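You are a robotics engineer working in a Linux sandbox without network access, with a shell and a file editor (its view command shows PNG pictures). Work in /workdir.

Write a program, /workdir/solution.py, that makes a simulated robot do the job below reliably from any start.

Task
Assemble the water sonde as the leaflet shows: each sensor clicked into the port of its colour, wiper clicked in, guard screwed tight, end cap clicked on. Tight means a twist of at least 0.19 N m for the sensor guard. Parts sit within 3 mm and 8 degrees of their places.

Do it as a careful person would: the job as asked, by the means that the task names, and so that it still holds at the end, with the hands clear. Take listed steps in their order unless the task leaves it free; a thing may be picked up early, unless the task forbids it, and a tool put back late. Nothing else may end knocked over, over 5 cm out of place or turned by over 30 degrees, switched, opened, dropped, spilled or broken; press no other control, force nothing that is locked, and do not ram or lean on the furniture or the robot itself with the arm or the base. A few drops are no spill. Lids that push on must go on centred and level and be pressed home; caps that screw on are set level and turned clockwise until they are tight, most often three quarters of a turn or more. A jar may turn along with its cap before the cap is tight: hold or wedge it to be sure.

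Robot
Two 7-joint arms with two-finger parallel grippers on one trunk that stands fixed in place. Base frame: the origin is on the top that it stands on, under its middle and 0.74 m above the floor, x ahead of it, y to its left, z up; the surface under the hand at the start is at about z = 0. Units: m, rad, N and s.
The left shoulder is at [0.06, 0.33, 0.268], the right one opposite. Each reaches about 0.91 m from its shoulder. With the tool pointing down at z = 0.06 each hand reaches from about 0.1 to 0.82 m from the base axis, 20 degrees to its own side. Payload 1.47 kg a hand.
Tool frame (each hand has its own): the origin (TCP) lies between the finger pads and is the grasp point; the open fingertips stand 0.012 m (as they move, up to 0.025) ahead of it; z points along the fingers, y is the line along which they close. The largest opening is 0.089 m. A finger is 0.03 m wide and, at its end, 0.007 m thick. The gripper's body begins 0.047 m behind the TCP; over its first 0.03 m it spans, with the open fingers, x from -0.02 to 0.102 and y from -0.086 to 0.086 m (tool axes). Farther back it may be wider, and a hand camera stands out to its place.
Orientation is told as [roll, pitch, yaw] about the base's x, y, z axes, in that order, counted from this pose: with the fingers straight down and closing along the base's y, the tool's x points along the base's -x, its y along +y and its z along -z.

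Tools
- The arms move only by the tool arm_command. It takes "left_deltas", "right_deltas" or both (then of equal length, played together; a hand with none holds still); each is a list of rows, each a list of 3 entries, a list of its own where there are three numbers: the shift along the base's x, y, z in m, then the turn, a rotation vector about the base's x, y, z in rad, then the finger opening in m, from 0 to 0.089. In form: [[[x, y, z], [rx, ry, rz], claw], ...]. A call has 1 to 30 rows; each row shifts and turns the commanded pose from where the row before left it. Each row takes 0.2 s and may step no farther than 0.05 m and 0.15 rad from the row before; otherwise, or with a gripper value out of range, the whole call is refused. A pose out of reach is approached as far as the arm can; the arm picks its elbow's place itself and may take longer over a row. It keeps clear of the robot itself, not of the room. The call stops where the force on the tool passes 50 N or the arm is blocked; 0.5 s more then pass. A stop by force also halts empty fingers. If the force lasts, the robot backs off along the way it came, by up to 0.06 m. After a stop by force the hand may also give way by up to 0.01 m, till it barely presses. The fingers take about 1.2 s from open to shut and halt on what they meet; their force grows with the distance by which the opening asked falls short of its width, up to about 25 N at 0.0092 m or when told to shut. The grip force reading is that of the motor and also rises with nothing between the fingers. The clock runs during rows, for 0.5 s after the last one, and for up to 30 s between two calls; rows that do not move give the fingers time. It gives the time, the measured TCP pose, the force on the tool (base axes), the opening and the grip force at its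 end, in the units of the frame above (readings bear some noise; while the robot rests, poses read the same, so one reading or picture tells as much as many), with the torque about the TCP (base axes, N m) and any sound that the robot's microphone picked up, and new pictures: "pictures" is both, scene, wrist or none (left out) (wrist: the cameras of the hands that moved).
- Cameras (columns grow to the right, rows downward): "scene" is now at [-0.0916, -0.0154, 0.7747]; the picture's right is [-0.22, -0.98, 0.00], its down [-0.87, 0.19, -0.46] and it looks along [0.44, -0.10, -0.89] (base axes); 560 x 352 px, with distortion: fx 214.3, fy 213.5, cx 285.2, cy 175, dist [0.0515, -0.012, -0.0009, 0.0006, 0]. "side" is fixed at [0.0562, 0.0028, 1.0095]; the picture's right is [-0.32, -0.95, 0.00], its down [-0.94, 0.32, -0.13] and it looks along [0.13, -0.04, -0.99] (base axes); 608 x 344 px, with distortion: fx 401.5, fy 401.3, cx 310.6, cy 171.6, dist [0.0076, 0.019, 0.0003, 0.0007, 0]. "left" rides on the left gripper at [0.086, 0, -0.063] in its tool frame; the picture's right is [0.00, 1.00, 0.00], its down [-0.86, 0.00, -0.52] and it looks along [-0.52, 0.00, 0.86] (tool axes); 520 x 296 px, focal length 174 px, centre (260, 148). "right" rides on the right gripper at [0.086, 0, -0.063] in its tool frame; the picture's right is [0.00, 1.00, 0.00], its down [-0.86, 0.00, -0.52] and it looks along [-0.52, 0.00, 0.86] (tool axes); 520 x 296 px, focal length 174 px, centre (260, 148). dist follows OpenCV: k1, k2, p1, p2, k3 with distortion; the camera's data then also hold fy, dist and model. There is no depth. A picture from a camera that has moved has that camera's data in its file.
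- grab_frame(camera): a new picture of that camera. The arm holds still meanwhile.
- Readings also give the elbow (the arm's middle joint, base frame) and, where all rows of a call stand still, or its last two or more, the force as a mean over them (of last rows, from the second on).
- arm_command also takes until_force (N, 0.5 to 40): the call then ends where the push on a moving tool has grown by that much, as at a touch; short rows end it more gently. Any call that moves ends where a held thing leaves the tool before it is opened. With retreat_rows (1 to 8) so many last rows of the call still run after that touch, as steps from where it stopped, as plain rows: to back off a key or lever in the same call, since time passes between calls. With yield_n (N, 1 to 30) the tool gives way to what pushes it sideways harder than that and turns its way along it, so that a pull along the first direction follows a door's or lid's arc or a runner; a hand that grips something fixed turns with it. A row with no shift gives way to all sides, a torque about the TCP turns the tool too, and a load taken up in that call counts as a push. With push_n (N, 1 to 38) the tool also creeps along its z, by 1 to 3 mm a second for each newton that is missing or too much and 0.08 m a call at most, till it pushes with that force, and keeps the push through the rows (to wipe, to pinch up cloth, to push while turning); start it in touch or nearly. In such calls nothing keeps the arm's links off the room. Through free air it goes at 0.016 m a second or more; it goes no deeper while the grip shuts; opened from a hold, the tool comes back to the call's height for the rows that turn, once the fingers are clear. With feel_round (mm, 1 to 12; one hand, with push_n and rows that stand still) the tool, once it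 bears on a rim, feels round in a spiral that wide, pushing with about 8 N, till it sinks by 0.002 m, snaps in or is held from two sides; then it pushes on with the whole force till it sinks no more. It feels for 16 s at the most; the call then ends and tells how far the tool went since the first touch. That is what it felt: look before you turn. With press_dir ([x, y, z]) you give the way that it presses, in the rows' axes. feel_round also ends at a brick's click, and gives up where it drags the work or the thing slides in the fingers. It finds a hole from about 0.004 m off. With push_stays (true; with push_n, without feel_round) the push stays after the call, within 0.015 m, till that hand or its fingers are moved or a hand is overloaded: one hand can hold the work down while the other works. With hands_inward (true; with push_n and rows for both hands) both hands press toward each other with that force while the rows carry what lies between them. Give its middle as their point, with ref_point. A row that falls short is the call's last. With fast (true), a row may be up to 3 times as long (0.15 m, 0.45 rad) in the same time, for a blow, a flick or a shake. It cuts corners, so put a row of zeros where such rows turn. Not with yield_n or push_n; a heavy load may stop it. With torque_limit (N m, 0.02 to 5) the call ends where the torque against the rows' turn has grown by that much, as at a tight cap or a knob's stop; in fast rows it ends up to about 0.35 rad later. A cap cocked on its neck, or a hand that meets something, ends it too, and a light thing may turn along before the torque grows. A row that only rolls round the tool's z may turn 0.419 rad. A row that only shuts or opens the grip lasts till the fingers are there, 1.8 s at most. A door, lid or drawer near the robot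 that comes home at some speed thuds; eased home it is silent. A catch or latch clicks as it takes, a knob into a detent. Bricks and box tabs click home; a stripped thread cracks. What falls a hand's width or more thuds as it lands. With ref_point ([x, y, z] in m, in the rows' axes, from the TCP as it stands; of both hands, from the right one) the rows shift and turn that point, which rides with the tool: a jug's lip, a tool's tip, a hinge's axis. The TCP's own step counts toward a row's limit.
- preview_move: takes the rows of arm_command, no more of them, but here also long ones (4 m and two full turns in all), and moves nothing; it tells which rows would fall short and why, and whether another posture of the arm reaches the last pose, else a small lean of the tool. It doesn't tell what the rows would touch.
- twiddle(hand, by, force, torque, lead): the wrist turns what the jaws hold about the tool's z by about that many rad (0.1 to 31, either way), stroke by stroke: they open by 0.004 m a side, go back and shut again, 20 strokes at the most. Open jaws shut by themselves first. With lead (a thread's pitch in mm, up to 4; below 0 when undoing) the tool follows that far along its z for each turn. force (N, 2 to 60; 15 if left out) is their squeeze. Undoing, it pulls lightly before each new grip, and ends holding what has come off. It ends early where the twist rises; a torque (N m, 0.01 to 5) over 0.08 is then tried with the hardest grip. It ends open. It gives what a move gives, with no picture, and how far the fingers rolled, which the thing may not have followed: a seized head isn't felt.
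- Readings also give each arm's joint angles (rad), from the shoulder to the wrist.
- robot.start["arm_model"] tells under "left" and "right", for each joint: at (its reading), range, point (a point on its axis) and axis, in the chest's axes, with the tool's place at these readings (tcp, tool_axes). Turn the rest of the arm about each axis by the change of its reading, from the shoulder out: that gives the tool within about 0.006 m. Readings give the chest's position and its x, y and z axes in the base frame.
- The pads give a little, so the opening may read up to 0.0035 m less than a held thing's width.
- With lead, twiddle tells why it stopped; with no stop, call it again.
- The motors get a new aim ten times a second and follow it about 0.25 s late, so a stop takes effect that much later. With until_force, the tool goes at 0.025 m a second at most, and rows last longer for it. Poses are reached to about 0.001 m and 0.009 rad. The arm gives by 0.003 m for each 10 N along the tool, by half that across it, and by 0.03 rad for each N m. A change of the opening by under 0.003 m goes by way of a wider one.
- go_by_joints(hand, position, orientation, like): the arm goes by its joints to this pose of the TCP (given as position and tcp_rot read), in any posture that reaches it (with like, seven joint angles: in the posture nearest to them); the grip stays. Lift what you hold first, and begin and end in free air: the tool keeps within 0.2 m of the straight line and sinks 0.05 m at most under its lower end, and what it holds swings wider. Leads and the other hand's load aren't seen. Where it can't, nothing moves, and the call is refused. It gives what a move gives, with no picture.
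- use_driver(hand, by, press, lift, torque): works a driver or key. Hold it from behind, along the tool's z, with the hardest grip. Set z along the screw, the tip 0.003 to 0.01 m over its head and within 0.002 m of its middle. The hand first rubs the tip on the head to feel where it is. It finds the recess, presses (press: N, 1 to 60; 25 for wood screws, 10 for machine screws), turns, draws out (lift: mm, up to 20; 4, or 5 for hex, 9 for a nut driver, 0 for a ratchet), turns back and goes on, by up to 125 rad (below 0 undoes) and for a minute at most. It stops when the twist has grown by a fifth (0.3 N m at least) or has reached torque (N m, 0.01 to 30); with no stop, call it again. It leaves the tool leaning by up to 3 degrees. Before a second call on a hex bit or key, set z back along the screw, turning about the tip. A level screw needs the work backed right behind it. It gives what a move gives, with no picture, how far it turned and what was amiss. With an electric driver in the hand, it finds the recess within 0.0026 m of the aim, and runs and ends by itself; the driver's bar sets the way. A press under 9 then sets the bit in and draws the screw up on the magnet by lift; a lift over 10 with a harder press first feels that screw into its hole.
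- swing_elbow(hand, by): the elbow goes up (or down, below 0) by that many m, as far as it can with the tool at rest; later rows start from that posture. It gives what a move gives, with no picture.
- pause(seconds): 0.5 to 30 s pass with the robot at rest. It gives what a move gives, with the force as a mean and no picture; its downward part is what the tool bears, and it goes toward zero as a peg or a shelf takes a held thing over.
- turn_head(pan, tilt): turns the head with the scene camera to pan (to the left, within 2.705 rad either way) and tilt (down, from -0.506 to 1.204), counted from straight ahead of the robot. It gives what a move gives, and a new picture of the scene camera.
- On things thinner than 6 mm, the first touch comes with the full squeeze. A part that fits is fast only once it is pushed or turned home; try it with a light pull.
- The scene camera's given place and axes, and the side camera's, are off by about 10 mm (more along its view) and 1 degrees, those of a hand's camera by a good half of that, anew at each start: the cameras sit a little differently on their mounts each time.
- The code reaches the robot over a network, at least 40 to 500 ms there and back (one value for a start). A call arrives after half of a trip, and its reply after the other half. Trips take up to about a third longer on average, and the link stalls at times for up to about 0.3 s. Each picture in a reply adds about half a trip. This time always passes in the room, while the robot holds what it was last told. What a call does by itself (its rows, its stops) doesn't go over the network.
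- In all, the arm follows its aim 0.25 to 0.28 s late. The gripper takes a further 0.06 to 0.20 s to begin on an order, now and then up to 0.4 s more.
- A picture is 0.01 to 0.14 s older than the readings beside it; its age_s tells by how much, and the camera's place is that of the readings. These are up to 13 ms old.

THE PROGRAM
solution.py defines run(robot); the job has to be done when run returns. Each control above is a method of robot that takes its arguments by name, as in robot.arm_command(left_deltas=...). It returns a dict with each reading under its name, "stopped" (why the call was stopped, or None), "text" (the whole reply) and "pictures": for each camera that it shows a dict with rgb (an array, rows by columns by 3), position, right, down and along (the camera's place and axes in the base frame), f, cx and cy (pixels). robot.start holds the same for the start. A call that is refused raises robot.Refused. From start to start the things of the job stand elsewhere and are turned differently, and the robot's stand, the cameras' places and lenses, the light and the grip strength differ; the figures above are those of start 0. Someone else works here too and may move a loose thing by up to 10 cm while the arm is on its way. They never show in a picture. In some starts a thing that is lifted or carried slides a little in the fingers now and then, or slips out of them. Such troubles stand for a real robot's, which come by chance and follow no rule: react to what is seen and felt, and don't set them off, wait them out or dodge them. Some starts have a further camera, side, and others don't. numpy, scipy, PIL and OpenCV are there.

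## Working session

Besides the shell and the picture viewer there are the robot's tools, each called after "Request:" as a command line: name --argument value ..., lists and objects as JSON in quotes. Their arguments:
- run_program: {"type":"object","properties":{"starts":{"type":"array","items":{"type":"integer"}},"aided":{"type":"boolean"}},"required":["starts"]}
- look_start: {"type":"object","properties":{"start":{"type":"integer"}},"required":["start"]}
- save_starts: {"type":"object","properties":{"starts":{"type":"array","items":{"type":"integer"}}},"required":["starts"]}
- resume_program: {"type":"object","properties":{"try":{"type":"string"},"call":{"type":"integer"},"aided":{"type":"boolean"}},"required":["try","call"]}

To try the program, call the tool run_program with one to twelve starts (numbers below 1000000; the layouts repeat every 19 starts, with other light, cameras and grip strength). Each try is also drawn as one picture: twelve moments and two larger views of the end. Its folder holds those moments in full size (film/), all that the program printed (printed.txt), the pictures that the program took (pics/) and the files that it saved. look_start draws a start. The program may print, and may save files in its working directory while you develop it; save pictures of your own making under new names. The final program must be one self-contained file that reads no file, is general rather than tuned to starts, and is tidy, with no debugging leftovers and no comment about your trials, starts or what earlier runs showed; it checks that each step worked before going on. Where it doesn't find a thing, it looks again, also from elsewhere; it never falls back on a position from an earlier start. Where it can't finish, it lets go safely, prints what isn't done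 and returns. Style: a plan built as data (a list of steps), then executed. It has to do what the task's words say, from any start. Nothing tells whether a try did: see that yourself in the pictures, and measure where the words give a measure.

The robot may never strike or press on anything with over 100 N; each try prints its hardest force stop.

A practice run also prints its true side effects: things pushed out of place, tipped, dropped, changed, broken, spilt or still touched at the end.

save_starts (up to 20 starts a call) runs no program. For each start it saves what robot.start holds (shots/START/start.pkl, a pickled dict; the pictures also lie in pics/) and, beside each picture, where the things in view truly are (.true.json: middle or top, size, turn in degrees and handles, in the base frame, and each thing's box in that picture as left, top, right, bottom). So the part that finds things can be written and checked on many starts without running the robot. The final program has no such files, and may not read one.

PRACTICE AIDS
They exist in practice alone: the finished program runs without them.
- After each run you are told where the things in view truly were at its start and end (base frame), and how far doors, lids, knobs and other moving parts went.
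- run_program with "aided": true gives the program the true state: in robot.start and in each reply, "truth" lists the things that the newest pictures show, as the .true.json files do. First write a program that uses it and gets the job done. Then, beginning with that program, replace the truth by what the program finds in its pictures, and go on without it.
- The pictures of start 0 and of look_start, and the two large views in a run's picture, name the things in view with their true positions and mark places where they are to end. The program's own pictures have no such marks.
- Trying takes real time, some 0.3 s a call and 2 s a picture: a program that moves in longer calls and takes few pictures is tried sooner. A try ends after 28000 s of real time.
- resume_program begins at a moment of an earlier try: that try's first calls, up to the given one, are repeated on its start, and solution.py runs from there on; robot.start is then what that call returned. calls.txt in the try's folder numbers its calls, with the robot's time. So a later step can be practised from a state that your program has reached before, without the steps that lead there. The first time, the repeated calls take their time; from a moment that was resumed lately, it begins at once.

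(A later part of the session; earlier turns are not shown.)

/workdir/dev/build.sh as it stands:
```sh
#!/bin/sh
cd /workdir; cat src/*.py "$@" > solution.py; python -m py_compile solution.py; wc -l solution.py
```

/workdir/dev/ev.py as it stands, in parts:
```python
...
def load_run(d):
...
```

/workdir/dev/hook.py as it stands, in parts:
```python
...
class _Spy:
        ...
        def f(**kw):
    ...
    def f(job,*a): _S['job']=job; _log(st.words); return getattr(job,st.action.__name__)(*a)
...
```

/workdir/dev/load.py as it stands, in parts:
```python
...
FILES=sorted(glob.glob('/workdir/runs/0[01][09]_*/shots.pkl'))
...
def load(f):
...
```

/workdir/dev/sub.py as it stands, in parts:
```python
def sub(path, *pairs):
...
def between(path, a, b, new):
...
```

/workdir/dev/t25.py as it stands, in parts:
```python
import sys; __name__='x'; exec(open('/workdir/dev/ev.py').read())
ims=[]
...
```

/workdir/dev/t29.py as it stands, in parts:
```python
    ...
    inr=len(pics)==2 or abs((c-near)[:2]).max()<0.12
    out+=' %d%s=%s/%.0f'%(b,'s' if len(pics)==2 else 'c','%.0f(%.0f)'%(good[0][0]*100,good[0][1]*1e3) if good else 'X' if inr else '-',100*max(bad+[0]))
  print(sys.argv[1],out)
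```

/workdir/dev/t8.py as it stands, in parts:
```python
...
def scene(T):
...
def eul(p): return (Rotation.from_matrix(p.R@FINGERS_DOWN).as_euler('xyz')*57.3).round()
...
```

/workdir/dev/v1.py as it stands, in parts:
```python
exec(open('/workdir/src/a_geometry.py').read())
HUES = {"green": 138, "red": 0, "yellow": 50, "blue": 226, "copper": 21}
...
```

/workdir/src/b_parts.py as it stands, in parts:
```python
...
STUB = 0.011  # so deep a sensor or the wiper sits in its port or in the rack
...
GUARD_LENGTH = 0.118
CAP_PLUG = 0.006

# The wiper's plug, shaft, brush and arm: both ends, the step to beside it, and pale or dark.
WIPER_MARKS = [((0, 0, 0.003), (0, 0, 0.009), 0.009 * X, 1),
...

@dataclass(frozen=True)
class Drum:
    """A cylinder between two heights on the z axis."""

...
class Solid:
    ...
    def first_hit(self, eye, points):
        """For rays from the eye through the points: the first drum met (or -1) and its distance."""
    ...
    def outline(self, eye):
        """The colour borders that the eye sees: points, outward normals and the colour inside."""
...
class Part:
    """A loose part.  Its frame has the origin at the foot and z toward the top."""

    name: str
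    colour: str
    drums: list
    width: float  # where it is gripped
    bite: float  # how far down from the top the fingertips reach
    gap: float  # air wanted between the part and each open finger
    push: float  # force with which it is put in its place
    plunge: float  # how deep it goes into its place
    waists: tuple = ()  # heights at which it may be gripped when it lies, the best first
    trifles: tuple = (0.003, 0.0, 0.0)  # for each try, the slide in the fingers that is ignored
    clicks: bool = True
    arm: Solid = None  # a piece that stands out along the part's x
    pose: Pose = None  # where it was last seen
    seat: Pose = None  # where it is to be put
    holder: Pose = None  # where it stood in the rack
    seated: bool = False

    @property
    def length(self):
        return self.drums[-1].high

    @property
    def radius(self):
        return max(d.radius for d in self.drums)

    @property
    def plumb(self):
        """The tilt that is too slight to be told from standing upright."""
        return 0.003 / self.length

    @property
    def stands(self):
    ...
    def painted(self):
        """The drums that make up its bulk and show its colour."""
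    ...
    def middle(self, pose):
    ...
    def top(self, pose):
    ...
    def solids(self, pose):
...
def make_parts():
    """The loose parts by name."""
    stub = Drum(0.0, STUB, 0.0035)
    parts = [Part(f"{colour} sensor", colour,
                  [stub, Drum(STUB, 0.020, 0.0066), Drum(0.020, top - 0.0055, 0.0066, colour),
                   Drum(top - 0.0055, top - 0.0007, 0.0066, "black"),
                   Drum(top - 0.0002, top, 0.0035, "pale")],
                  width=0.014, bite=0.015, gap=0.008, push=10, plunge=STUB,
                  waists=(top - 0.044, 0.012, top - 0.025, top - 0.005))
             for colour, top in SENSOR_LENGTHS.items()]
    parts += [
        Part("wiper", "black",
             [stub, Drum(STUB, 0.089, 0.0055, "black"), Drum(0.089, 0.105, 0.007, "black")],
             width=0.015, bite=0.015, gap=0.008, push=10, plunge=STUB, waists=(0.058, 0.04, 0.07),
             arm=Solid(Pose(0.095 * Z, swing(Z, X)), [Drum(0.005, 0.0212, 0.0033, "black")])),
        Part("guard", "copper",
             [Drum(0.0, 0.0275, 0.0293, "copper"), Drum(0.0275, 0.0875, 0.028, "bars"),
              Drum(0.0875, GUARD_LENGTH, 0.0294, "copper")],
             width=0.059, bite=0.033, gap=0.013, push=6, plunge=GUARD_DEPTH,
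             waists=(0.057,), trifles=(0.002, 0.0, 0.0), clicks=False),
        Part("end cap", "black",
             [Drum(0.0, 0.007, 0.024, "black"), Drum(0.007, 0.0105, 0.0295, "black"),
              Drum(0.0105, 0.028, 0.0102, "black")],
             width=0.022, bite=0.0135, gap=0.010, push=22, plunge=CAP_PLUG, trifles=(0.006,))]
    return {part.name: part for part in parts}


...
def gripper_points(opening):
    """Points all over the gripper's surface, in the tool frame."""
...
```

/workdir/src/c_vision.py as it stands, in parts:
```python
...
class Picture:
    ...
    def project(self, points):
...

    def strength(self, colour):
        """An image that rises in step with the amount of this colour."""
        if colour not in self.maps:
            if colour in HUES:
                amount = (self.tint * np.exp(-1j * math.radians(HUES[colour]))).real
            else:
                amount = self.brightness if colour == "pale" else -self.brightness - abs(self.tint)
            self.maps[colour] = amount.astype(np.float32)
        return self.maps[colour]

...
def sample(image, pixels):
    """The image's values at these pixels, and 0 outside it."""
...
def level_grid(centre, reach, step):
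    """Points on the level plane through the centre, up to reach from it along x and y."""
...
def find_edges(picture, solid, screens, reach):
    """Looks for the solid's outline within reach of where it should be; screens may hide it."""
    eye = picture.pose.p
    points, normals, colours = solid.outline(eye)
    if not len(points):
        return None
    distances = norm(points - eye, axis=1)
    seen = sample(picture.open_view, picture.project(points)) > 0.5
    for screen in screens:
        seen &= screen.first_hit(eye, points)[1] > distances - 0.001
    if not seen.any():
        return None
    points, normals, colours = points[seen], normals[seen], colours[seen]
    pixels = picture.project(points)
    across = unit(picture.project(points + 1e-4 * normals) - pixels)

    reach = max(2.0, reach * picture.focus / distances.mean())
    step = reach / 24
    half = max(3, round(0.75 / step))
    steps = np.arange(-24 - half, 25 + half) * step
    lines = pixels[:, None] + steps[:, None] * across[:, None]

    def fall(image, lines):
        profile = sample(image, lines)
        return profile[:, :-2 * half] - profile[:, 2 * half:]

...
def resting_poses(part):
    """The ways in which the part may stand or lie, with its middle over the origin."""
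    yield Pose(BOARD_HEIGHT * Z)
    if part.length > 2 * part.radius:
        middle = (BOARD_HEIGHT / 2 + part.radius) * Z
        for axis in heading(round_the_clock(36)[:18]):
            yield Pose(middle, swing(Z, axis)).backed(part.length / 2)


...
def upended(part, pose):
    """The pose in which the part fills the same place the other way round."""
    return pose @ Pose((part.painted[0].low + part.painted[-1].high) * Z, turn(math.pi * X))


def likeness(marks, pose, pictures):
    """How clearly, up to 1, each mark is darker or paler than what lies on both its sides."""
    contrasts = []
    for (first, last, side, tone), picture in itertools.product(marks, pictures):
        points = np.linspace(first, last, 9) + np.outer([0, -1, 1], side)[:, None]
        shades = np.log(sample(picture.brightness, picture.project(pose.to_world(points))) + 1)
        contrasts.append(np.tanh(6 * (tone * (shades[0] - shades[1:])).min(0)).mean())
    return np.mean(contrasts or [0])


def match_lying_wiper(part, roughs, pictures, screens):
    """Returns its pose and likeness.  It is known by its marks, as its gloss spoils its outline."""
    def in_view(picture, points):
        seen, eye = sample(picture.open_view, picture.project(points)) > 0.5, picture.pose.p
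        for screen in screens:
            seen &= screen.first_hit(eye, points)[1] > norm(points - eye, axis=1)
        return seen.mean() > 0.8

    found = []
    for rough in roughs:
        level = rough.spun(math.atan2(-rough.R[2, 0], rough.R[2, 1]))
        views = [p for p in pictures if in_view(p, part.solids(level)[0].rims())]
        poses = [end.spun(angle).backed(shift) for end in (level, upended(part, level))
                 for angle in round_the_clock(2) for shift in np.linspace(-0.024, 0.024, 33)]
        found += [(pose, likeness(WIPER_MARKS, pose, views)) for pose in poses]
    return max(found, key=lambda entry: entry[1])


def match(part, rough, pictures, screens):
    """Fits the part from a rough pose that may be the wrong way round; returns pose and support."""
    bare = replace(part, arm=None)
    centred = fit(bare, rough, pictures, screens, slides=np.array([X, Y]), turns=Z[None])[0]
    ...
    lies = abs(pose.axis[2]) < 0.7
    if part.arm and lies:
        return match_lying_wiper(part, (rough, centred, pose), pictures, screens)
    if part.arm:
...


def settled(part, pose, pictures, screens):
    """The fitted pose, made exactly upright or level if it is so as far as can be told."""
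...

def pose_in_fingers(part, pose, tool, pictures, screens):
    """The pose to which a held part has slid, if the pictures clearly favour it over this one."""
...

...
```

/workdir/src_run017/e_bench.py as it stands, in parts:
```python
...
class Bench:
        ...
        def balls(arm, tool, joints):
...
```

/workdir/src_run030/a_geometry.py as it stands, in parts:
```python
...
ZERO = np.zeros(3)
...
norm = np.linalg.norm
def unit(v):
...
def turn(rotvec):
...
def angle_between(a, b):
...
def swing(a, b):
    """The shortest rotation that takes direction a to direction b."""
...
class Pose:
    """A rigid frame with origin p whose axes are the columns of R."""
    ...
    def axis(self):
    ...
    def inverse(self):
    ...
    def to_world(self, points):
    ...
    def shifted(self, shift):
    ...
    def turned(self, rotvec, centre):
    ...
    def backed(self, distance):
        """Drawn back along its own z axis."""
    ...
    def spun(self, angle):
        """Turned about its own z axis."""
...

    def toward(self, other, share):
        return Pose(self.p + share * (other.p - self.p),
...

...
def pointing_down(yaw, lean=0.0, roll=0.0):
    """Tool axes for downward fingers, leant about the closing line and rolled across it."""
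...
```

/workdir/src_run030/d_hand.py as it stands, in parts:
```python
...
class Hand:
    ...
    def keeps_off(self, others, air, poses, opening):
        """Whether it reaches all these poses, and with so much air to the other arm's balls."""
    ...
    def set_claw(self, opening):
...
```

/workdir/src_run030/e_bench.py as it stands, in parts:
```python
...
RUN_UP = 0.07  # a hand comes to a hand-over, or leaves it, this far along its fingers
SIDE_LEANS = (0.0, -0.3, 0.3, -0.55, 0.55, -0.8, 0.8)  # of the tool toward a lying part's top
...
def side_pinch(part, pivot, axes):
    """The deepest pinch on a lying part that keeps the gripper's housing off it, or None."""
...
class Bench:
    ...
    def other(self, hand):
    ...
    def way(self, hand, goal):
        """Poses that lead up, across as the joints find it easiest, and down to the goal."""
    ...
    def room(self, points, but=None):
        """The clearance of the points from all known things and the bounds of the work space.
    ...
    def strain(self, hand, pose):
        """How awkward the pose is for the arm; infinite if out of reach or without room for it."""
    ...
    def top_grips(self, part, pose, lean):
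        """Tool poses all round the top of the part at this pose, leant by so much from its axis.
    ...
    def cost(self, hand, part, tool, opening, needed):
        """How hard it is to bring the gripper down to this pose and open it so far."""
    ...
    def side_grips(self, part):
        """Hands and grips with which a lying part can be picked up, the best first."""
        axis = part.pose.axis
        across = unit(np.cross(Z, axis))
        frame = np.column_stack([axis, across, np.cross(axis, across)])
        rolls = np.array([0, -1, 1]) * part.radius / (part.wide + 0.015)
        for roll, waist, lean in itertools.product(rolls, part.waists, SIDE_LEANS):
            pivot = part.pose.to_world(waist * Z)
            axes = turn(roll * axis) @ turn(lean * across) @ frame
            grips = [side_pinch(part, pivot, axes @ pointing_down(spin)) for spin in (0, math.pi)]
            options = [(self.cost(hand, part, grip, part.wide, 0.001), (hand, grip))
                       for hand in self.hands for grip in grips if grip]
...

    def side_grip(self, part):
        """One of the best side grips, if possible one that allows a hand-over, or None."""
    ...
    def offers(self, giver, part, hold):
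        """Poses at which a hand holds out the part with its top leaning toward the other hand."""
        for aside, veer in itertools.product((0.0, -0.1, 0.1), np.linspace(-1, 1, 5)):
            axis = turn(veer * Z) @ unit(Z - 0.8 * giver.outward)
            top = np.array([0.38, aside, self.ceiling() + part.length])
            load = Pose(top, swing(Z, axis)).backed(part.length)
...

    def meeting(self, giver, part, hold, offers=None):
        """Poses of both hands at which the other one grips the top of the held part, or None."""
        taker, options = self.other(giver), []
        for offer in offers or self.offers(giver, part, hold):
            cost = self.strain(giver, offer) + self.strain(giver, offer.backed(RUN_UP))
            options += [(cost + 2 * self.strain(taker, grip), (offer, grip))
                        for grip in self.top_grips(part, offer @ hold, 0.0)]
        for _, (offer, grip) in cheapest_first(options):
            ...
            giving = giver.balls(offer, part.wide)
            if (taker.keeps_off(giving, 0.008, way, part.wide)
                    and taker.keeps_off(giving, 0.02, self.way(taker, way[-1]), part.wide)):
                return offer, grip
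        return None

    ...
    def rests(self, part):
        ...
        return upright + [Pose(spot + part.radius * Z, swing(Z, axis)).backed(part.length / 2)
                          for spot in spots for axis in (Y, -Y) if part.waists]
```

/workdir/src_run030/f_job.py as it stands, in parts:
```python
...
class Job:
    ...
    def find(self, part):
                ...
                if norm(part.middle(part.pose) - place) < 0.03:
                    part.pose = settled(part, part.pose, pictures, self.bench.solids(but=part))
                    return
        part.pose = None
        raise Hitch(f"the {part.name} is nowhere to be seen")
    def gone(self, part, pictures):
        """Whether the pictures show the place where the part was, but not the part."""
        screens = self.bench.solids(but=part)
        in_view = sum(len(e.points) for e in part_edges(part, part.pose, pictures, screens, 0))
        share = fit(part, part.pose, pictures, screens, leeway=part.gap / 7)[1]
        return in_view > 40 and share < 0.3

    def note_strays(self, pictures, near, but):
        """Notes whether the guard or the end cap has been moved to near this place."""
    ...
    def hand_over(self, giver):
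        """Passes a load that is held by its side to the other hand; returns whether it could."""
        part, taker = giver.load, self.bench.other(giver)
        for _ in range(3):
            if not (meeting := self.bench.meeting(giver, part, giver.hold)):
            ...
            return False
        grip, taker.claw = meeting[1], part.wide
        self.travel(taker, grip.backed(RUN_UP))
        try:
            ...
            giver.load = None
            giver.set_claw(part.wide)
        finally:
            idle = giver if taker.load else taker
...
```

View /workdir/view/a.png

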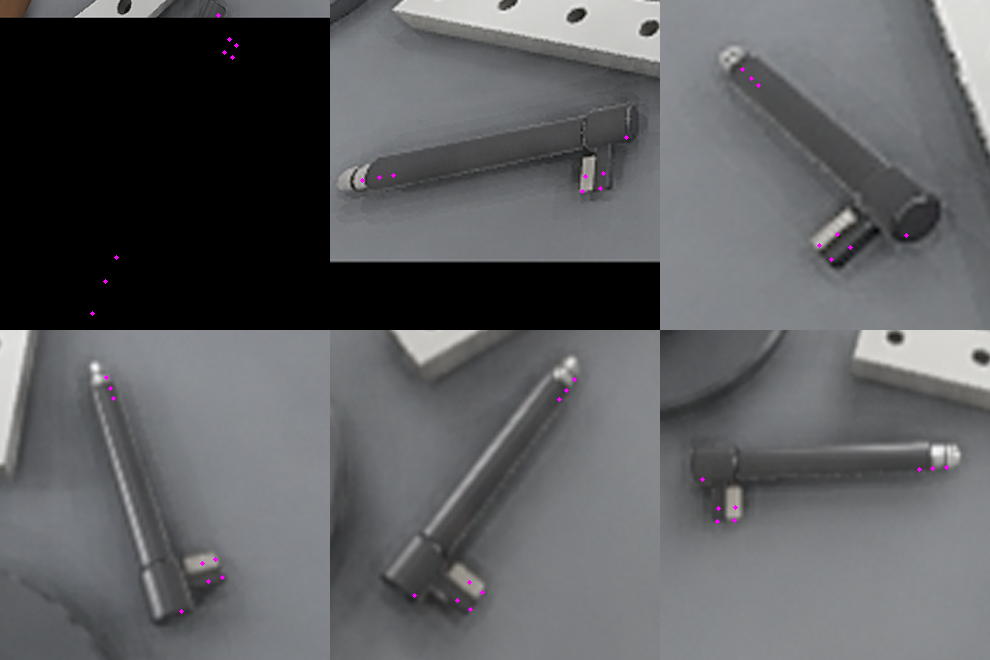

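```bash
cd /workdir && python - <<'E'
exec(open('dev/sub.py').read())
between('src/c_vision.py','def likeness(','def match(',
'''def likeness(marks, pose, pictures):
    """How clearly, up to 1, each mark is darker or paler than what lies on both its sides."""
    contrasts = []
    for (centre, reach, side, tone), picture in itertools.product(marks, pictures):
        points = centre + MARK_GRID * reach + np.outer([0, -1, 1], side)[:, None]
        shades = np.log(sample(picture.brightness, picture.project(pose.to_world(points))) + 1)
        contrasts.append(np.tanh(6 * (tone * (shades[0] - shades[1:])).min(0)).mean())
    return np.mean(contrasts or [0])


def match_lying_wiper(part, rough, pictures, screens):
    """Returns its pose and likeness.  It is known by its marks, as its gloss spoils its outline."""
    def merit(pose):
        return likeness(WIPER_MARKS, pose, views)

    line = rough.to_world(np.linspace(ZERO, part.length * Z, 9))
    views = [picture for picture in pictures if picture.shows(line, screens).all()]
    level = rough.spun(math.atan2(-rough.R[2, 0], rough.R[2, 1]))
    pose = max((end.spun(angle).backed(shift) for end in (level, upended(part, level))
                for angle in round_the_clock(2) for shift in np.linspace(-0.024, 0.024, 33)),
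               key=merit)
    for step in np.geomspace(0.003, 0.0005, 16):
        moves = step * unit(np.array(list(itertools.product((-1, 0, 1), repeat=3))))
        pose = max((pose.shifted(move) for move in moves), key=merit)
        pose = max((pose.turned(move / 0.04, part.middle(pose)) for move in moves), key=merit)
    return pose, merit(pose)


''')
sub('src/c_vision.py',('(part, (rough, centred, pose), pictures, screens)','(part, centred, pictures, screens)'),
('''    def strength(self, colour):''','''    def shows(self, points, screens):
        """For each point, whether it is in open view and not behind one of these solids."""
        seen, eye = sample(self.open_view, self.project(points)) > 0.5, self.pose.p
        for screen in screens:
            seen &= screen.first_hit(eye, points)[1] > norm(points - eye, axis=1) - 0.001
        return seen

    def strength(self, colour):'''),
('''    if not len(points):
        return None
    distances = norm(points - eye, axis=1)
    seen = sample(picture.open_view, picture.project(points)) > 0.5
    for screen in screens:
        seen &= screen.first_hit(eye, points)[1] > distances - 0.001
    if not seen.any():
        return None
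''','''    if not len(points) or not (seen := picture.shows(points, screens)).any():
        return None
    reach = max(2.0, reach * picture.focus / norm(points - eye, axis=1).mean())
'''),('''    reach = max(2.0, reach * picture.focus / distances.mean())
''',''))
between('src/b_parts.py',"# The wiper's plug",'\n\n@dataclass(frozen=True)','''# The wiper's plug, shaft, brush and arm: middle, half size, step to beside it, pale or dark.
WIPER_MARKS = [((0, 0, 0.0055), (0.002, 0, 0.0035), 0.009 * X, 1),
               ((0, 0, 0.058), (0.003, 0, 0.044), 0.014 * X, -1),
               ((0.0145, 0, 0.0885), (0.003, 0, 0.0015), 0.008 * Z, 1),
               ((0.0145, 0, 0.095), (0.003, 0, 0.0015), 0.007 * Z, -1)]
MARK_GRID = np.array([(x, 0, z) for x in (-1, 0, 1) for z in np.linspace(-1, 1, 6)])
''')
E
(OMP_NUM_THREADS=1 python dev/t29.py 308 & time OMP_NUM_THREADS=1 python dev/t29.py t17; wait); OMP_NUM_THREADS=1 python dev/t30.py '308 p73|t17 p98'
```

```text
t17  83c=82(3)/31 85s=81(4)/47 88c=89(3)/28 91c=-/40 93s=X/18 95s=99(3)/22 98c=88(3)/29 101c=91(3)/30 103s=76(5)/37 106c=91(3)/29 109c=91(4)/35 111s=80(4)/34 114c=93(4)/41 117c=92(4)/22 120c=94(3)/32 123c=-/18 126c=-/44 129c=-/20 132c=-/32 135c=-/33 138c=-/34 141c=-/19 143s=81(3)/47 146c=93(4)/20 149c=-/40 151s=X/27 153s=100(12)/25 156c=91(4)/28 159c=87(4)/19 161s=81(5)/29 164c=92(4)/54 167c=-/29 169s=79(3)/61 172c=-/31 175c=92(4)/26 178c=95(4)/32 181c=-/31 184c=-/42 187c=-/51 190c=-/32 193c=-/32 196c=-/35 199c=-/34 201s=77(4)/47
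308  70c=88(4)/31 73c=85(5)/31 75s=X/55 78c=-/33 81c=84(6)/33 83s=X/42 86c=85(4)/36 88s=92(2)/14 91c=86(2)/39 93s=84(4)/42 96c=86(6)/30 98s=82(5)/54 101c=76(5)/34 104c=85(5)/29 107c=85(5)/36 110c=-/40 113c=-/19 116c=-/48 119c=-/38 122c=-/28 125c=-/29 128c=-/30 131c=-/30 134c=-/39 137c=-/20 140c=-/36 143c=-/41 145s=84(5)/51 148c=-/25 151c=-/50 154c=-/39 160c=-/38 166c=-/39 171c=-/52 176c=-/42 180c=-/44 183c=85(5)/37 186c=84(5)/44 188s=85(5)/61 191c=87(5)/26
308 73 0.82 [ 3.1  -4.22  1.2 ] [330.26 203.08  23.49] [-0.37  0.92 -0.1 ] [['0.0', '-0.2', '0.0', '0.0'], ['0.6', '0.8', '1.0', '0.9'], ['0.4', '1.0', '0.8', '1.0']]
t17 98 0.88 [2.38 1.66 1.76] [296.52 208.17  22.61] [ 0.34 -0.93 -0.14] [['0.4', '0.8', '1.0', '1.0'], ['1.0', '0.8', '1.0', '0.9'], ['1.0', '0.7', '1.0', '1.0']]
real	6m9.036s
user	6m1.786s
sys	0m1.067s
```

```bash
cd /workdir && python - <<'E'
exec(open('dev/sub.py').read())
sub('src/c_vision.py',('''    for step in np.geomspace(0.003, 0.0005, 16):
        moves = step * unit(np.array(list(itertools.product((-1, 0, 1), repeat=3))))
        pose = max((pose.shifted(move) for move in moves), key=merit)
        pose = max((pose.turned(move / 0.04, part.middle(pose)) for move in moves), key=merit)
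''','''    for step in np.geomspace(0.003, 0.0005, 6):
        steps = (0, -step, step)
        pose = max(map(pose.shifted, itertools.product(steps, repeat=3)), key=merit)
        pose = max((pose.turned(s / 0.04 * Z, part.middle(pose)) for s in steps), key=merit)
'''),('''        return match_lying_wiper(part, centred, pictures, screens)
''','''        return max((match_lying_wiper(part, start, pictures, screens) for start in (centred, pose)),
                   key=lambda found: found[1])
'''))
sub('dev/t29.py',("'%.0f(%.0f)'%(good[0][0]*100,good[0][1]*1e3)","'%.0f(%.0f,%.0f)'%(good[0][0]*100,F[0][0].p[2]*1e3,part.top(F[0][0])[2]*1e3)"),("    out+=' %d%s=","    if good or inr or max(bad+[0])>.45: out+=' %d%s="))
E
(OMP_NUM_THREADS=1 python dev/t29.py 308 & time OMP_NUM_THREADS=1 python dev/t29.py t17; wait)
```

```text
t17  83c=77(20,16)/27 85s=74(12,17)/47 88c=88(19,12)/28 93s=X/18 95s=99(14,14)/22 98c=78(15,15)/29 101c=85(18,18)/30 103s=66(18,17)/37 106c=87(19,19)/29 109c=83(17,17)/35 111s=73(17,17)/34 114c=86(20,20)/41 117c=88(19,19)/22 120c=94(20,11)/32 143s=71(17,17)/47 146c=84(20,20)/17 151s=X/27 153s=100(12,12)/25 156c=82(18,18)/28 159c=84(17,17)/19 161s=71(18,18)/29 164c=86(17,17)/54 169s=72(17,17)/61 175c=86(17,17)/26 178c=91(18,18)/32 187c=-/51 201s=71(17,17)/47
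308  70c=86(18,20)/31 73c=59(19,19)/31 75s=82(15,17)/55 81c=58(19,19)/33 83s=X/42 86c=69(26,8)/36 88s=86(17,14)/14 91c=66(20,20)/42 93s=83(17,17)/42 96c=60(19,19)/30 98s=80(19,19)/54 101c=50(20,19)/40 104c=81(22,17)/29 107c=84(16,16)/36 145s=82(17,17)/51 151c=-/50 171c=-/52 183c=81(16,16)/41 186c=82(18,17)/43 188s=82(18,18)/61 191c=85(21,15)/26
real	5m13.546s
user	5m8.433s
sys	0m1.129s
```

```bash
cd /workdir && python - <<'E'
exec(open('dev/sub.py').read())
sub('src/c_vision.py',('''    for step in np.geomspace(0.003, 0.0005, 6):
        steps = (0, -step, step)
        pose = max(map(pose.shifted, itertools.product(steps, repeat=3)), key=merit)
        pose = max((pose.turned(s / 0.04 * Z, part.middle(pose)) for s in steps), key=merit)
''','''    for step in np.geomspace(0.003, 0.0005, 12):
        moves = step * unit(np.array(list(itertools.product((0, -1, 1), repeat=3))))
        pose = max(map(pose.shifted, moves), key=merit)
        pose = max((pose.turned(move / 0.05, part.top(pose)) for move in moves), key=merit)
'''),('''        return max((match_lying_wiper(part, start, pictures, screens) for start in (centred, pose)),
                   key=lambda found: found[1])
''','''        return match_lying_wiper(part, centred, pictures, screens)
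'''),("return likeness(WIPER_MARKS, pose, views)","return likeness(WIPER_MARKS, pose, views) - abs(pose.axis[2])"))
E
(OMP_NUM_THREADS=1 python dev/t29.py 308 & time OMP_NUM_THREADS=1 python dev/t29.py t17; wait)
```

```text
t17  83c=75(20,15)/25 85s=75(22,17)/47 88c=84(19,18)/28 93s=X/18 95s=99(9,9)/22 98c=82(19,16)/29 101c=84(19,15)/30 103s=69(21,17)/37 106c=85(20,16)/29 109c=84(22,18)/35 111s=74(21,15)/34 114c=85(20,16)/41 117c=88(19,19)/22 120c=92(18,17)/32 143s=76(21,18)/47 146c=86(20,15)/17 151s=X/27 153s=99(14,14)/25 156c=84(21,15)/28 159c=84(17,17)/19 161s=75(22,16)/29 164c=84(20,17)/54 169s=74(19,15)/61 175c=87(20,17)/26 178c=92(18,17)/32 187c=-/51 201s=71(17,16)/47
308  70c=86(18,18)/31 73c=78(22,16)/31 75s=X/55 81c=79(23,17)/33 83s=X/42 86c=79(23,18)/36 88s=86(20,14)/14 91c=80(22,14)/39 93s=82(17,16)/42 96c=79(23,16)/30 98s=81(20,18)/54 101c=70(23,15)/34 104c=81(22,16)/29 107c=81(14,14)/36 145s=84(20,19)/51 151c=-/50 171c=-/52 183c=84(14,15)/35 186c=83(18,17)/45 188s=82(19,19)/61 191c=80(18,18)/26
real	4m46.865s
user	4m41.229s
sys	0m1.119s
```

```bash
cd /workdir && cat dev/mkresume.py; OMP_NUM_THREADS=1 python dev/ev.py a.png 6 200 'see end cap p(126|136)$' runs/030_start2; grep -h "found end cap" runs/0[23]*/dev.log | grep -o " T[0-9]* " | sort | uniq -c
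```

```text
# usage: mkresume.py run_dir first_step_regex ; writes dev/resume_gen.py (to be placed after dev/hook.py)
import sys,pickle,numpy as np
pics,events,cal,face=pickle.load(open(sys.argv[1]+'/dev.pkl','rb'))
L=lambda a:np.array(a).tolist()
open('/workdir/dev/resume_gen.py','w').write('''

_CAL=%r; _FACE=%r; _FIRST=%r
_i=next(i for i,s in enumerate(PLAN) if _FIRST in s.words)
_done=' '.join(s.words for s in PLAN[3:_i])
def _restore(job):
    _S['job']=job; b=job.bench
    for h in job.hands:
        bias,p,R=_CAL[h.side]; h.add_bias(np.array(bias)); h.camera_error=Pose(p,R); h.claw=min(WIDE_OPEN,float(h.reading('opening')))
    c=np.array(_FACE); b.place_sonde(c+0.01167*np.array([[-1,-1,0],[-1,1,0],[1,1,0],[1,-1,0]]))
    for n,dy in(('green sensor',.119),('yellow sensor',.157),('wiper',.195),('blue sensor',.233),('red sensor',.271)):
        p=b.parts[n]; p.pose=p.holder=Pose([c[0],c[1]+dy,0.015],b.face.R); b.fixtures.append(Solid(p.holder,RACK))
    for p in b.parts.values():
        if p.name in _done: p.pose=p.seat; p.seated=True
    job.clear_away()
    for n in ('end cap','guard'):
        if not b.parts[n].pose: job.find(b.parts[n])
PLAN=[Step('restore',_restore)]+PLAN[_i:]
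'''%({s:[L(x) for x in v] for s,v in cal.items()},L(face[0]),sys.argv[2]))
     36  T0 
      2  T18 
      6  T180 
      1  T21 
      1  T33 
      2  T49 
```

View /workdir/view/a.png

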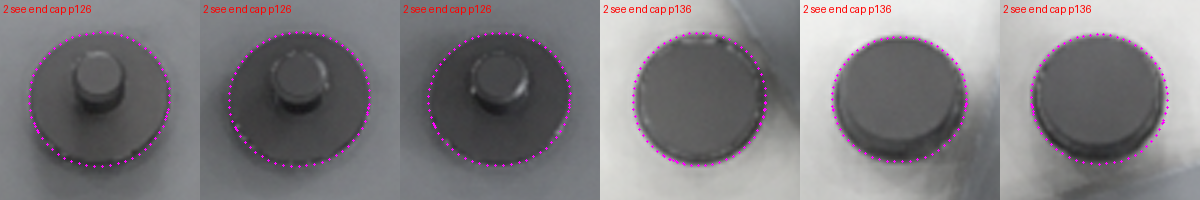

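```bash
cd /workdir && cat > dev/t31.py <<'E'
import sys; __name__='x'; exec(open('/workdir/dev/ev.py').read())
def relief(pose,pictures):
    disc=pose.to_world(level_grid(0.0105*Z,0.012,0.002))
    return np.median([np.log(sample(p.brightness,p.project(disc))+1).std() for p in pictures])
out=[]
for d in sorted(glob.glob('runs/0[123]*/dev.pkl')):
    try: P,events,face=load_run(d[:-8])
    except Exception as e: continue
    for ev in events:
        kind,name,p,R,a,b=ev[:6]
        if kind=='see' and name=='end cap' and b-a==3:
            pics=[P[i] for i in range(a,b)]; t=pics[-1].truth.get('end cap')
            if t and norm(p[:2]-t['centre'][:2])>0.02: continue
            out.append((relief(Pose(p,R),pics),d[5:-8].replace('start',''),b,t and t['tilt']))
out.sort(); print(len(out)); print(' '.join('%.3f:%s:p%d:T%s'%o for o in out[:18])); print(np.percentile([o[0] for o in out],[25,50,75]))
E
cat > dev/t32.py <<'E'
import sys; __name__='x'; exec(open('/workdir/dev/t8.py').read())
job=scene(pickle.load(open(FILES[0],'rb'))[0]['scene']['truth']); b=job.bench; h=job.hands[0]
print(h.chain.low,h.chain.high)
for x in (0.38,0.46):
  for rise in(-0.6,-0.3,0,0.3,0.6):
    s=''
    for veer in np.linspace(-1,1,5):
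        axis=turn(veer*Z)@unit(rise*Z-Y); t=Pose([x,0,0.30],swing(Z,axis))
        s+=' %2d'%sum(b.strain(h,t.spun(a))<math.inf for a in round_the_clock(16))
    print(x,rise,s)
E
(OMP_NUM_THREADS=1 python dev/t31.py & OMP_NUM_THREADS=1 python dev/t32.py; wait)
```

```text
[-3.05 -2.02 -3.05 -0.05 -3.05 -1.66 -3.05] [3.05 2.06 3.05 3.16 3.05 3.11 3.05]
0.38 -0.6  12 12 12  0  0
0.38 -0.3  12 12 12 12 12
0.38 0  12 12 12 12 12
0.38 0.3  12 12 12 12 12
0.38 0.6  12 12 12 12 12
0.46 -0.6  12 12 12 12  0
0.46 -0.3  12 12 12 12  0
0.46 0  12 12 12 12  0
0.46 0.3   0 12 12 12  0
0.46 0.6   0 12 12 12  0
203
0.014:023_407:p114:TNone 0.040:030_2:p164:T180 0.041:030_2:p136:T180 0.042:030_2:p143:T180 0.042:030_2:p133:T180 0.044:030_2:p150:T180 0.044:030_2:p157:T180 0.046:030_2:p171:T180 0.138:015_2:p123:T0 0.234:024_228014:p121:TNone 0.245:030_18:p173:T0 0.258:023_410:p22:TNone 0.272:030_18:p133:T0 0.276:027_152003:p106:TNone 0.280:020_15:p135:T0 0.284:030_16:p130:T0 0.284:030_18:p180:T0 0.287:030_18:p136:T0
[0.33 0.37 0.42]
```

```bash
cd /workdir && python - <<'E'
exec(open('dev/sub.py').read())
sub('src/b_parts.py',
("    width: float  # where it is gripped\n","    top_width: float\n"),
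("    waists: tuple = ()  # heights","    waists: tuple  # heights"),
('''    @property
    def plumb(self):''','''    @property
    def slender(self):
        return self.length > 2 * self.radius

    @property
    def plumb(self):'''),
('''    @property
    def wide(self):''','''    @property
    def width(self):
        """Its thickness where it is gripped: at the top if it stands, else at its widest."""
        return self.top_width if self.stands else max(self.top_width, 2 * self.radius)

    @property
    def wide(self):'''),
("width=0.014, bite","top_width=0.014, bite"),
('''width=0.015, bite=0.015, gap=0.008, push=10, plunge=STUB, waists=(0.058, 0.04, 0.07),
''','''top_width=0.015, bite=0.015, gap=0.008, push=10, plunge=STUB,
             waists=(0.058, 0.04, 0.07),
'''),
("width=0.059, bite","top_width=0.059, bite"),
("width=0.022, bite=0.0135, gap=0.010, push=22, plunge=CAP_PLUG, trifles=(0.006,))]",
 "top_width=0.022, bite=0.0135, gap=0.010, push=22, plunge=CAP_PLUG,\n             waists=(CAP_FLANGE,), trifles=(0.006,))]"),
("CAP_PLUG = 0.006\n","CAP_PLUG = 0.006\nCAP_FLANGE = 0.009  # the height of its middle\n"))
sub('src/c_vision.py',("    if part.length > 2 * part.radius:\n","    if part.slender:\n"),
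('''def pose_in_fingers(''','''def lacks_knob(pose, pictures, screens):
    """Whether the end cap at this pose shows a plain face where its knob should be."""
    face = pose.to_world(level_grid(CAP_FLANGE * Z, 0.012, 0.002)).reshape(-1, 3)
    reliefs = [np.log(sample(picture.brightness, picture.project(face))).std()
               for picture in pictures if picture.shows(face, screens).all()]
    return max(reliefs, default=1.0) < 0.1


def pose_in_fingers('''))
between('src/e_bench.py','        axis = part.pose.axis\n        across','            options = [(self.cost(hand, part, grip, part.wide, 0.001)','''        axis = part.pose.axis
        frame = turn(math.atan2(axis[1], axis[0]) * Z)
        spins = round_the_clock(12 if angle_between(axis, -Z) < part.plumb else 2)
        rolls = np.array([0, -1, 1]) * part.radius / (part.wide + 0.015)
        for roll, waist, lean in itertools.product(rolls, part.waists, SIDE_LEANS):
            pivot = part.pose.to_world(waist * Z)
            axes = frame @ turn(roll * X) @ turn(lean * Y)
            grips = [side_pinch(part, pivot, axes @ pointing_down(spin)) for spin in spins]
''')
sub('src/e_bench.py',
('''        for aside, veer in itertools.product((0.0, -0.1, 0.1), np.linspace(-1, 1, 5)):
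            axis = turn(veer * Z) @ unit(Z - 0.8 * giver.outward)
''','''        for aside, veer in itertools.product((0.0, -0.1, 0.1), np.linspace(-1, 1, 5)):
            axis = turn(veer * Z) @ unit((Z if part.slender else ZERO) - 0.8 * giver.outward)
'''),
('''        taker, options = self.other(giver), []
''','''        taker, upright, options = self.other(giver), replace(part, pose=part.seat), []
'''),
("self.top_grips(part, offer @ hold, 0.0)","self.top_grips(upright, offer @ hold, 0.0)"),
('''            if (taker.keeps_off(giving, 0.008, way, part.wide)
                    and taker.keeps_off(giving, 0.02, self.way(taker, way[-1]), part.wide)):
''','''            swept = [pose.to_world(gripper_points(part.wide))
                     for pose in (grip, way[-1], offer.backed(RUN_UP))]
            if (self.room(np.vstack(swept), but=part) > 0.015
                    and taker.keeps_off(giving, 0.008, way, upright.wide)
                    and taker.keeps_off(giving, 0.02, self.way(taker, way[-1]), upright.wide)):
'''),
("for axis in (Y, -Y) if part.waists]","for axis in (Y, -Y) if part.slender]"))
sub('src/f_job.py',
('''                    part.pose = settled(part, part.pose, pictures, self.bench.solids(but=part))
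                    return
''','''                    screens = self.bench.solids(but=part)
                    part.pose = settled(part, part.pose, pictures, screens)
                    if not part.slender and lacks_knob(part.pose, pictures, screens):
                        part.pose = part.pose.reversed(CAP_FLANGE)
                    return
'''),
('''        part, taker = giver.load, self.bench.other(giver)
''','''        part, taker, release = giver.load, self.bench.other(giver), giver.load.wide
'''),
('''        grip, taker.claw = meeting[1], part.wide
''','''        part.pose = Pose(part.pose.p)  # from here on it is handled like a part that stood
        grip, taker.claw = meeting[1], part.wide
'''),
("            giver.set_claw(part.wide)\n","            giver.set_claw(release)\n"))
sub('src/a_geometry.py',('''    def toward(self''','''    def reversed(self, height):
        """Turned end over end about this point of its own z axis."""
        return self @ Pose(2 * height * Z, turn(math.pi * X))

    def toward(self'''))
sub('src/c_vision.py',("    return pose @ Pose((part.painted[0].low + part.painted[-1].high) * Z, turn(math.pi * X))","    return pose.reversed((part.painted[0].low + part.painted[-1].high) / 2)"))
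E
awk 'length>100' src/*.py; grep -n "\.width\|\.wide\|\.loose" src/*.py | cut -c1-130 | grep -v "^src/b_"
cat > dev/t33.py <<'E'
import sys; __name__='x'; exec(open('/workdir/dev/t8.py').read())
rng=np.random.default_rng(int(sys.argv[1]))
for k in range(6):
    job=scene(pickle.load(open(FILES[rng.integers(len(FILES))],'rb'))[0]['scene']['truth']); b=job.bench
    for h in job.hands: h.aim=h.home
    for p in b.parts.values():
        if p.slender: p.pose=p.seat; p.seated=True
    cap=b.parts['end cap']; at=b.face.p*(X+Y)+[rng.uniform(-.05,.15),rng.uniform(-.3,-.11),0.031]
    ax=turn(rng.uniform(0,6.3)*Z)@turn((math.pi if k%2 else 2.41)*X)@Z
    cap.pose=Pose(at,swing(Z,ax)).backed(CAP_FLANGE); t=time.time(); ch=b.side_grip(cap)
    m=ch and b.meeting(ch[0],cap,ch[1].inverse()@cap.pose)
    print(at,ax,ch and (ch[0].side,eul(ch[1]),ch[1].p),m and (m[0].p,m[0].axis,m[0].R[:,0],m[1].R[:,0]),'%.0fs'%(time.time()-t),flush=True)
E
OMP_NUM_THREADS=1 python dev/t33.py 1 | sed 's/array//g'
```

```text
src/c_vision.py:380:    pads = tool.to_world((fingertip(part.width) - part.bite / 2) * Z)
src/d_hand.py:62:        return 0.6 * part.width < self.reading("opening") < part.width + 0.004
src/d_hand.py:182:            self.set_claw(part.wide)
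src/d_hand.py:198:        self.set_claw(part.loose)
src/e_bench.py:19:    tool = Pose(pivot, axes).backed(fingertip(part.width) - past)
src/e_bench.py:20:    points = gripper_sweep(part.width, part.wide)
src/e_bench.py:30:        points = grip.to_world(gripper_points(part.wide))
src/e_bench.py:146:        holding = holder.balls(holder.pose, holder.load.width, holder.reading("joint angles"))
src/e_bench.py:173:        gripper = gripper_sweep(part.width, opening)
src/e_bench.py:191:        costs = [self.cost(hand, part, tool, part.loose, 0.0005) for tool in tools]
src/e_bench.py:199:                grips = [(self.cost(hand, part, grip, part.wide, 0.002), grip)
src/e_bench.py:213:        rolls = np.array([0, -1, 1]) * part.radius / (part.wide + 0.015)
src/e_bench.py:218:            options = [(self.cost(hand, part, grip, part.wide, 0.001), (hand, grip))
src/e_bench.py:237:            for _, tool in cheapest_first((self.cost(giver, part, tool, part.wide, 0.02), tool)
src/e_bench.py:250:            giving = giver.balls(offer, part.wide)
src/e_bench.py:251:            swept = [pose.to_world(gripper_points(part.wide))
src/e_bench.py:254:                    and taker.keeps_off(giving, 0.008, way, upright.wide)
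src/e_bench.py:255:                    and taker.keeps_off(giving, 0.02, self.way(taker, way[-1]), upright.wide)):
src/f_job.py:173:        hand.claw = part.wide
src/f_job.py:183:            if self.bench.cost(hand, part, grip, part.wide, 0.0005) == math.inf:
src/f_job.py:240:        part, taker, release = giver.load, self.bench.other(giver), giver.load.wide
src/f_job.py:251:        grip, taker.claw = meeting[1], part.wide
src/f_job.py:426:        grip = Pose(top - (guard.bite - fingertip(guard.width) - 0.003) * Z,
src/f_job.py:428:        hand.claw = guard.wide
[ 0.39 -0.27  0.03] [-0.2  -0.64 -0.74] ('right', ([   0.,    0., -108.]), ([ 0.39, -0.27,  0.03])) (([0.38, 0.08, 0.26]), ([ 0.2 ,  0.74, -0.64]), ([ 0.22, -0.67, -0.71]), ([ 0.97, -0.  , -0.26])) 19s
[ 0.26 -0.21  0.03] [-0. -0. -1.] ('right', ([  -9.,  -15., -149.]), ([ 0.26, -0.21,  0.04])) (([ 0.37, -0.13,  0.26]), ([0.3 , 0.93, 0.23]), ([ 0.92, -0.21, -0.33]), ([ 0.25, -0.13, -0.96])) 21s
[ 0.36 -0.39  0.03] [-0.67 -0.02 -0.74] ('right', ([   0.,    0., -178.]), ([ 0.36, -0.39,  0.03])) (([0.36, 0.09, 0.26]), ([ 0.68,  0.32, -0.66]), ([-0.5 , -0.45, -0.74]), ([ 0.48, -0.75, -0.46])) 16s
[ 0.31 -0.33  0.03] [-0. -0. -1.] ('right', ([  0.,   0., 180.]), ([ 0.31, -0.33,  0.03])) (([ 0.38, -0.02,  0.26]), ([-0.,  1.,  0.]), ([ 0.71,  0.  , -0.71]), ([ 0.71,  0.  , -0.71])) 12s
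[ 0.29 -0.37  0.03] [ 0.38  0.55 -0.74] ('right', ([   0.,  -17., -125.]), ([ 0.29, -0.37,  0.04])) (([ 0.37, -0.02,  0.26]), ([ 0.6 ,  0.26, -0.76]), ([0.2 , 0.87, 0.45]), ([ 0.88, -0.48,  0.02])) 21s
[ 0.29 -0.35  0.03] [-0. -0. -1.] ('right', ([  0., -17., 180.]), ([ 0.29, -0.35,  0.04])) (([ 0.37, -0.12,  0.26]), ([0.2 , 0.98, 0.03]), ([ 0.98, -0.2 , -0.1 ]), ([ 0.46, -0.25, -0.85])) 16s
```

```bash
cd /workdir && python - <<'E'
exec(open('dev/sub.py').read())
sub('src/e_bench.py',("            giving = giver.balls(offer, part.wide)\n","            giving = giver.balls(offer, part.width) + giver.balls(offer, part.wide)\n"))
E
grep -n " 1417\.\| 1416\.\| 1418\." runs/030_start2/calls.txt | cut -c1-100; grep -n " 650\.\| 651\." runs/030_start17/calls.txt | cut -c1-100; sed -n 686,689p runs/030_start2/calls.txt | cut -c1-100; python dev/mkresume.py runs/030_start2 "end cap" && dev/build.sh dev/hook.py dev/resume_gen.py
```

```text
687:687 1417.0 s arm_command
352:352 650.8 s go_by_joints
686 1414.5 s arm_command
687 1417.0 s arm_command
688 1421.2 s arm_command
689 1424.0 s arm_command
1933 solution.py
```

Request:
resume_program --try "030_start2" --call 687 --aided true

```text
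start 2: the program ran to its end; ended at 1723 s after 132 calls; force stops 0; side effects: none; picture: runs/031_start2/film.png
truly, at the start (base frame, m): oxygen sensor middle [0.302, 0.238, 0.058], turned -90.0 degrees; turbidity sensor middle [0.302, 0.162, 0.055], turned -90.0 degrees; acidity sensor middle [0.302, 0.276, 0.052], turned -90.0 degrees; salinity sensor middle [0.302, 0.124, 0.049], turned -90.0 degrees; wiper middle [0.302, 0.193, 0.068], turned -90.0 degrees; sensor guard middle [0.332, -0.123, 0.069], turned 36.0 degrees; end cap middle [0.259, -0.273, 0.024], turned 121.0 degrees; sonde leaflet middle [0.627, 0.005, 0.133], turned -90.0 degrees; sonde body middle [0.302, 0.005, 0.059], turned -90.0 degrees; sonde kit board middle [0.357, 0.005, 0.013], turned -90.0 degrees
truly, at the end (base frame, m): oxygen sensor middle [0.314, -0.006, 0.14], turned -103.0 degrees; turbidity sensor middle [0.314, 0.017, 0.137], turned 0.0 degrees; acidity sensor middle [0.291, 0.017, 0.134], turned -105.0 degrees; salinity sensor middle [0.291, -0.006, 0.131], turned -75.0 degrees; wiper middle [0.302, -0.002, 0.15], turned -90.0 degrees; sensor guard middle [0.302, 0.005, 0.155], turned -71.0 degrees; end cap middle [0.302, 0.005, 0.222], turned 65.0 degrees
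While trying to click the end cap on: the left hand fell short: stopped in row 2 (left hand): the held thing left the tool; the commanded pose is now the measured one.
The sonde is assembled.
```

```bash
cd /workdir && cut -c1-200 runs/031_start2/dev.log; python dev/mkresume.py runs/030_start17 "click the wiper" && dev/build.sh dev/hook.py dev/resume_gen.py
```

```text
1432.8 c10 p2   see end cap 0.90 0.29 0.13 at [174.  40.  25.] tilt 2.5 | err [-0.8  1.1 11.4] T180 Y4.0
1456.1 c21 p5   see end cap 0.89 0.89 0.11 at [175.  40.  25.] tilt 4.1 | err [ 0.2  1.2 10.8] T180 Y4.0
1456.1 c21 p5   found end cap at [175.  40.  14.] tilt 180.0 | err [0.5 0.7 0. ] T180 Y4.0
1456.1 c21 p5 click the end cap on
1475.5 c31 p8   see end cap 0.88 0.88 0.11 at [176.  40.  15.] tilt 175.8 | err [0.5 0.6 0.8] T180 Y4.0
1475.5 c31 p8   found end cap at [175.  40.  25.] tilt 4.2 | err [ 0.3  1.4 10.7] T180 Y4.0
1483.2 c35 p9   there end cap 0.98
1488.6 c37 p10   there end cap 0.97
1494.0 c39 p11   there end cap 0.72
1502.2 c45 p12   there end cap 0.55
1505.0 c46 p12    STOP stopped in row 2 (left hand): the held thing left the tool; the commanded pose is now the measured one
1505.0 c46 p12 HITCH the left hand fell short: stopped in row 2 (left hand): the held thing left the tool; the commanded pose is now the measured one
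1520.0 c52 p12 click the end cap on
1537.4 c61 p15   see end cap 0.84 0.83 0.11 at [178.  33.  25.] tilt 5.4 | err [ 1.5  0.6 11.1] T180 Y4.0
1537.4 c61 p15   found end cap at [178.  32.  15.] tilt 180.0 | err [0.9 0.  0.6] T180 Y4.0
1559.5 c67 p16   there end cap 0.95
1565.1 c69 p17   there end cap 0.95
1570.6 c71 p18   there end cap 0.89
1579.1 c77 p19   there end cap 0.92
1581.6 c78 p19    FORCE right [3.6, -5.9, 13.7]
1581.6 c78 p19   grasp right rot [   1.2    0.3 -126.1] q [ 0.3  0.2  0.9  2.6 -0.4  0.5  0.6] open 0.0592 foot [-0.5  0.  -2.7] F [ 3.6 -5.9 13.7] at [182.  32.  20.] tilt 178.8 | err [0.8 0.6 5.6] T
1614.8 c88 p21   inspect q0.54/0.12 foot moved [ 3.9 -0.  -0.1] rot 5.0 TAKEN at [379. -13. 253.] tilt 95.0 | err [-0.6 -5.9 -7.3] T90 Y179.0
1629.9 c92 p21   grasp left rot [ 95.5 -14.4 179. ] q [ 0.2  0.   0.   2.6  1.8  1.5 -0.8] open 0.0223 foot [ 0.9  0.  40.4] F [0.2 2.6 7.1] at [381. -12. 256.] tilt 95.4 | err [ 1.5 -2.9 -0.3] T94 Y-
1645.0 c97 p21   HANDOVER right True
1666.6 c106 p23   inspect q0.55/0.14 foot moved [-2.  -0.  -3.7] rot -3.0 TAKEN at [299.   7. 257.] tilt 3.2 | err [ 0.2 -0.3  0.9] T2 Y66.0
1684.1 c113 p25   inspect q0.58/0.58 foot moved [0.  0.  0.2] rot 0.4  at [301.   5. 253.] tilt 0.1 | err [-0.4  0.1  1.1] T2 Y66.0
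1698.4 c119 p25    heard snap
1698.4 c119 p25   put True [0.  0.2 0.3] F [-0.4  0.2  0.9] at [302.   5. 223.] tilt 0.0 | err [0.4 0.3 0.7] T0 Y65.0
1716.4 c130 p28   seat q0.84 end cap [ 0.1  1.  -1.2] at [302.   6. 221.] tilt 2.0 | err [ 0.5  1.  -0.8] T0 Y65.0
1716.4 c130 p28 take the hands away
1723.2 c132 p28 END
1933 solution.py
```

Request:
resume_program --try "030_start17" --call 352 --aided true

```text
start 17: the program ran to its end; ended at 1279 s after 216 calls; force stops 0; side effects: none; picture: runs/032_start17/film.png
truly, at the start (base frame, m): oxygen sensor middle [0.252, 0.288, 0.058], turned -90.0 degrees; turbidity sensor middle [0.252, 0.212, 0.055], turned -90.0 degrees; acidity sensor middle [0.252, 0.326, 0.052], turned -90.0 degrees; salinity sensor middle [0.252, 0.174, 0.049], turned -90.0 degrees; wiper middle [0.252, 0.243, 0.068], turned -90.0 degrees; sensor guard middle [0.326, -0.074, 0.069], turned -102.0 degrees; end cap middle [0.21, -0.15, 0.024], turned -103.0 degrees; sonde leaflet middle [0.578, 0.08, 0.133], turned -91.0 degrees; sonde body middle [0.252, 0.055, 0.059], turned -90.0 degrees; sonde kit board middle [0.307, 0.055, 0.013], turned -90.0 degrees
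truly, at the end (base frame, m): oxygen sensor middle [0.264, 0.043, 0.14], turned 82.0 degrees; turbidity sensor middle [0.264, 0.067, 0.137], turned 0.0 degrees; acidity sensor middle [0.24, 0.067, 0.134], turned -120.0 degrees; salinity sensor middle [0.24, 0.043, 0.131], turned -73.0 degrees; wiper middle [0.319, 0.163, 0.015], turned 19.0 degrees; sensor guard middle [0.326, -0.074, 0.069], turned -102.0 degrees; end cap middle [0.21, -0.15, 0.024], turned -103.0 degrees
While trying to click the wiper in, pointing as in the leaflet: the wiper is no longer where it was.
While trying to click the wiper in, pointing as in the leaflet: the wiper is no longer where it was.
While trying to click the wiper in, pointing as in the leaflet: the wiper is no longer where it was.
While trying to click the wiper in, pointing as in the leaflet: the wiper is no longer where it was.
While trying to click the wiper in, pointing as in the leaflet: the wiper is no longer where it was.
While trying to click the wiper in, pointing as in the leaflet: the wiper is no longer where it was.
While trying to click the wiper in, pointing as in the leaflet: the wiper is no longer where it was.
Not done: click the wiper in, pointing as in the leaflet; set the guard on its thread; screw the guard tight; click the end cap on; take the hands away.
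```

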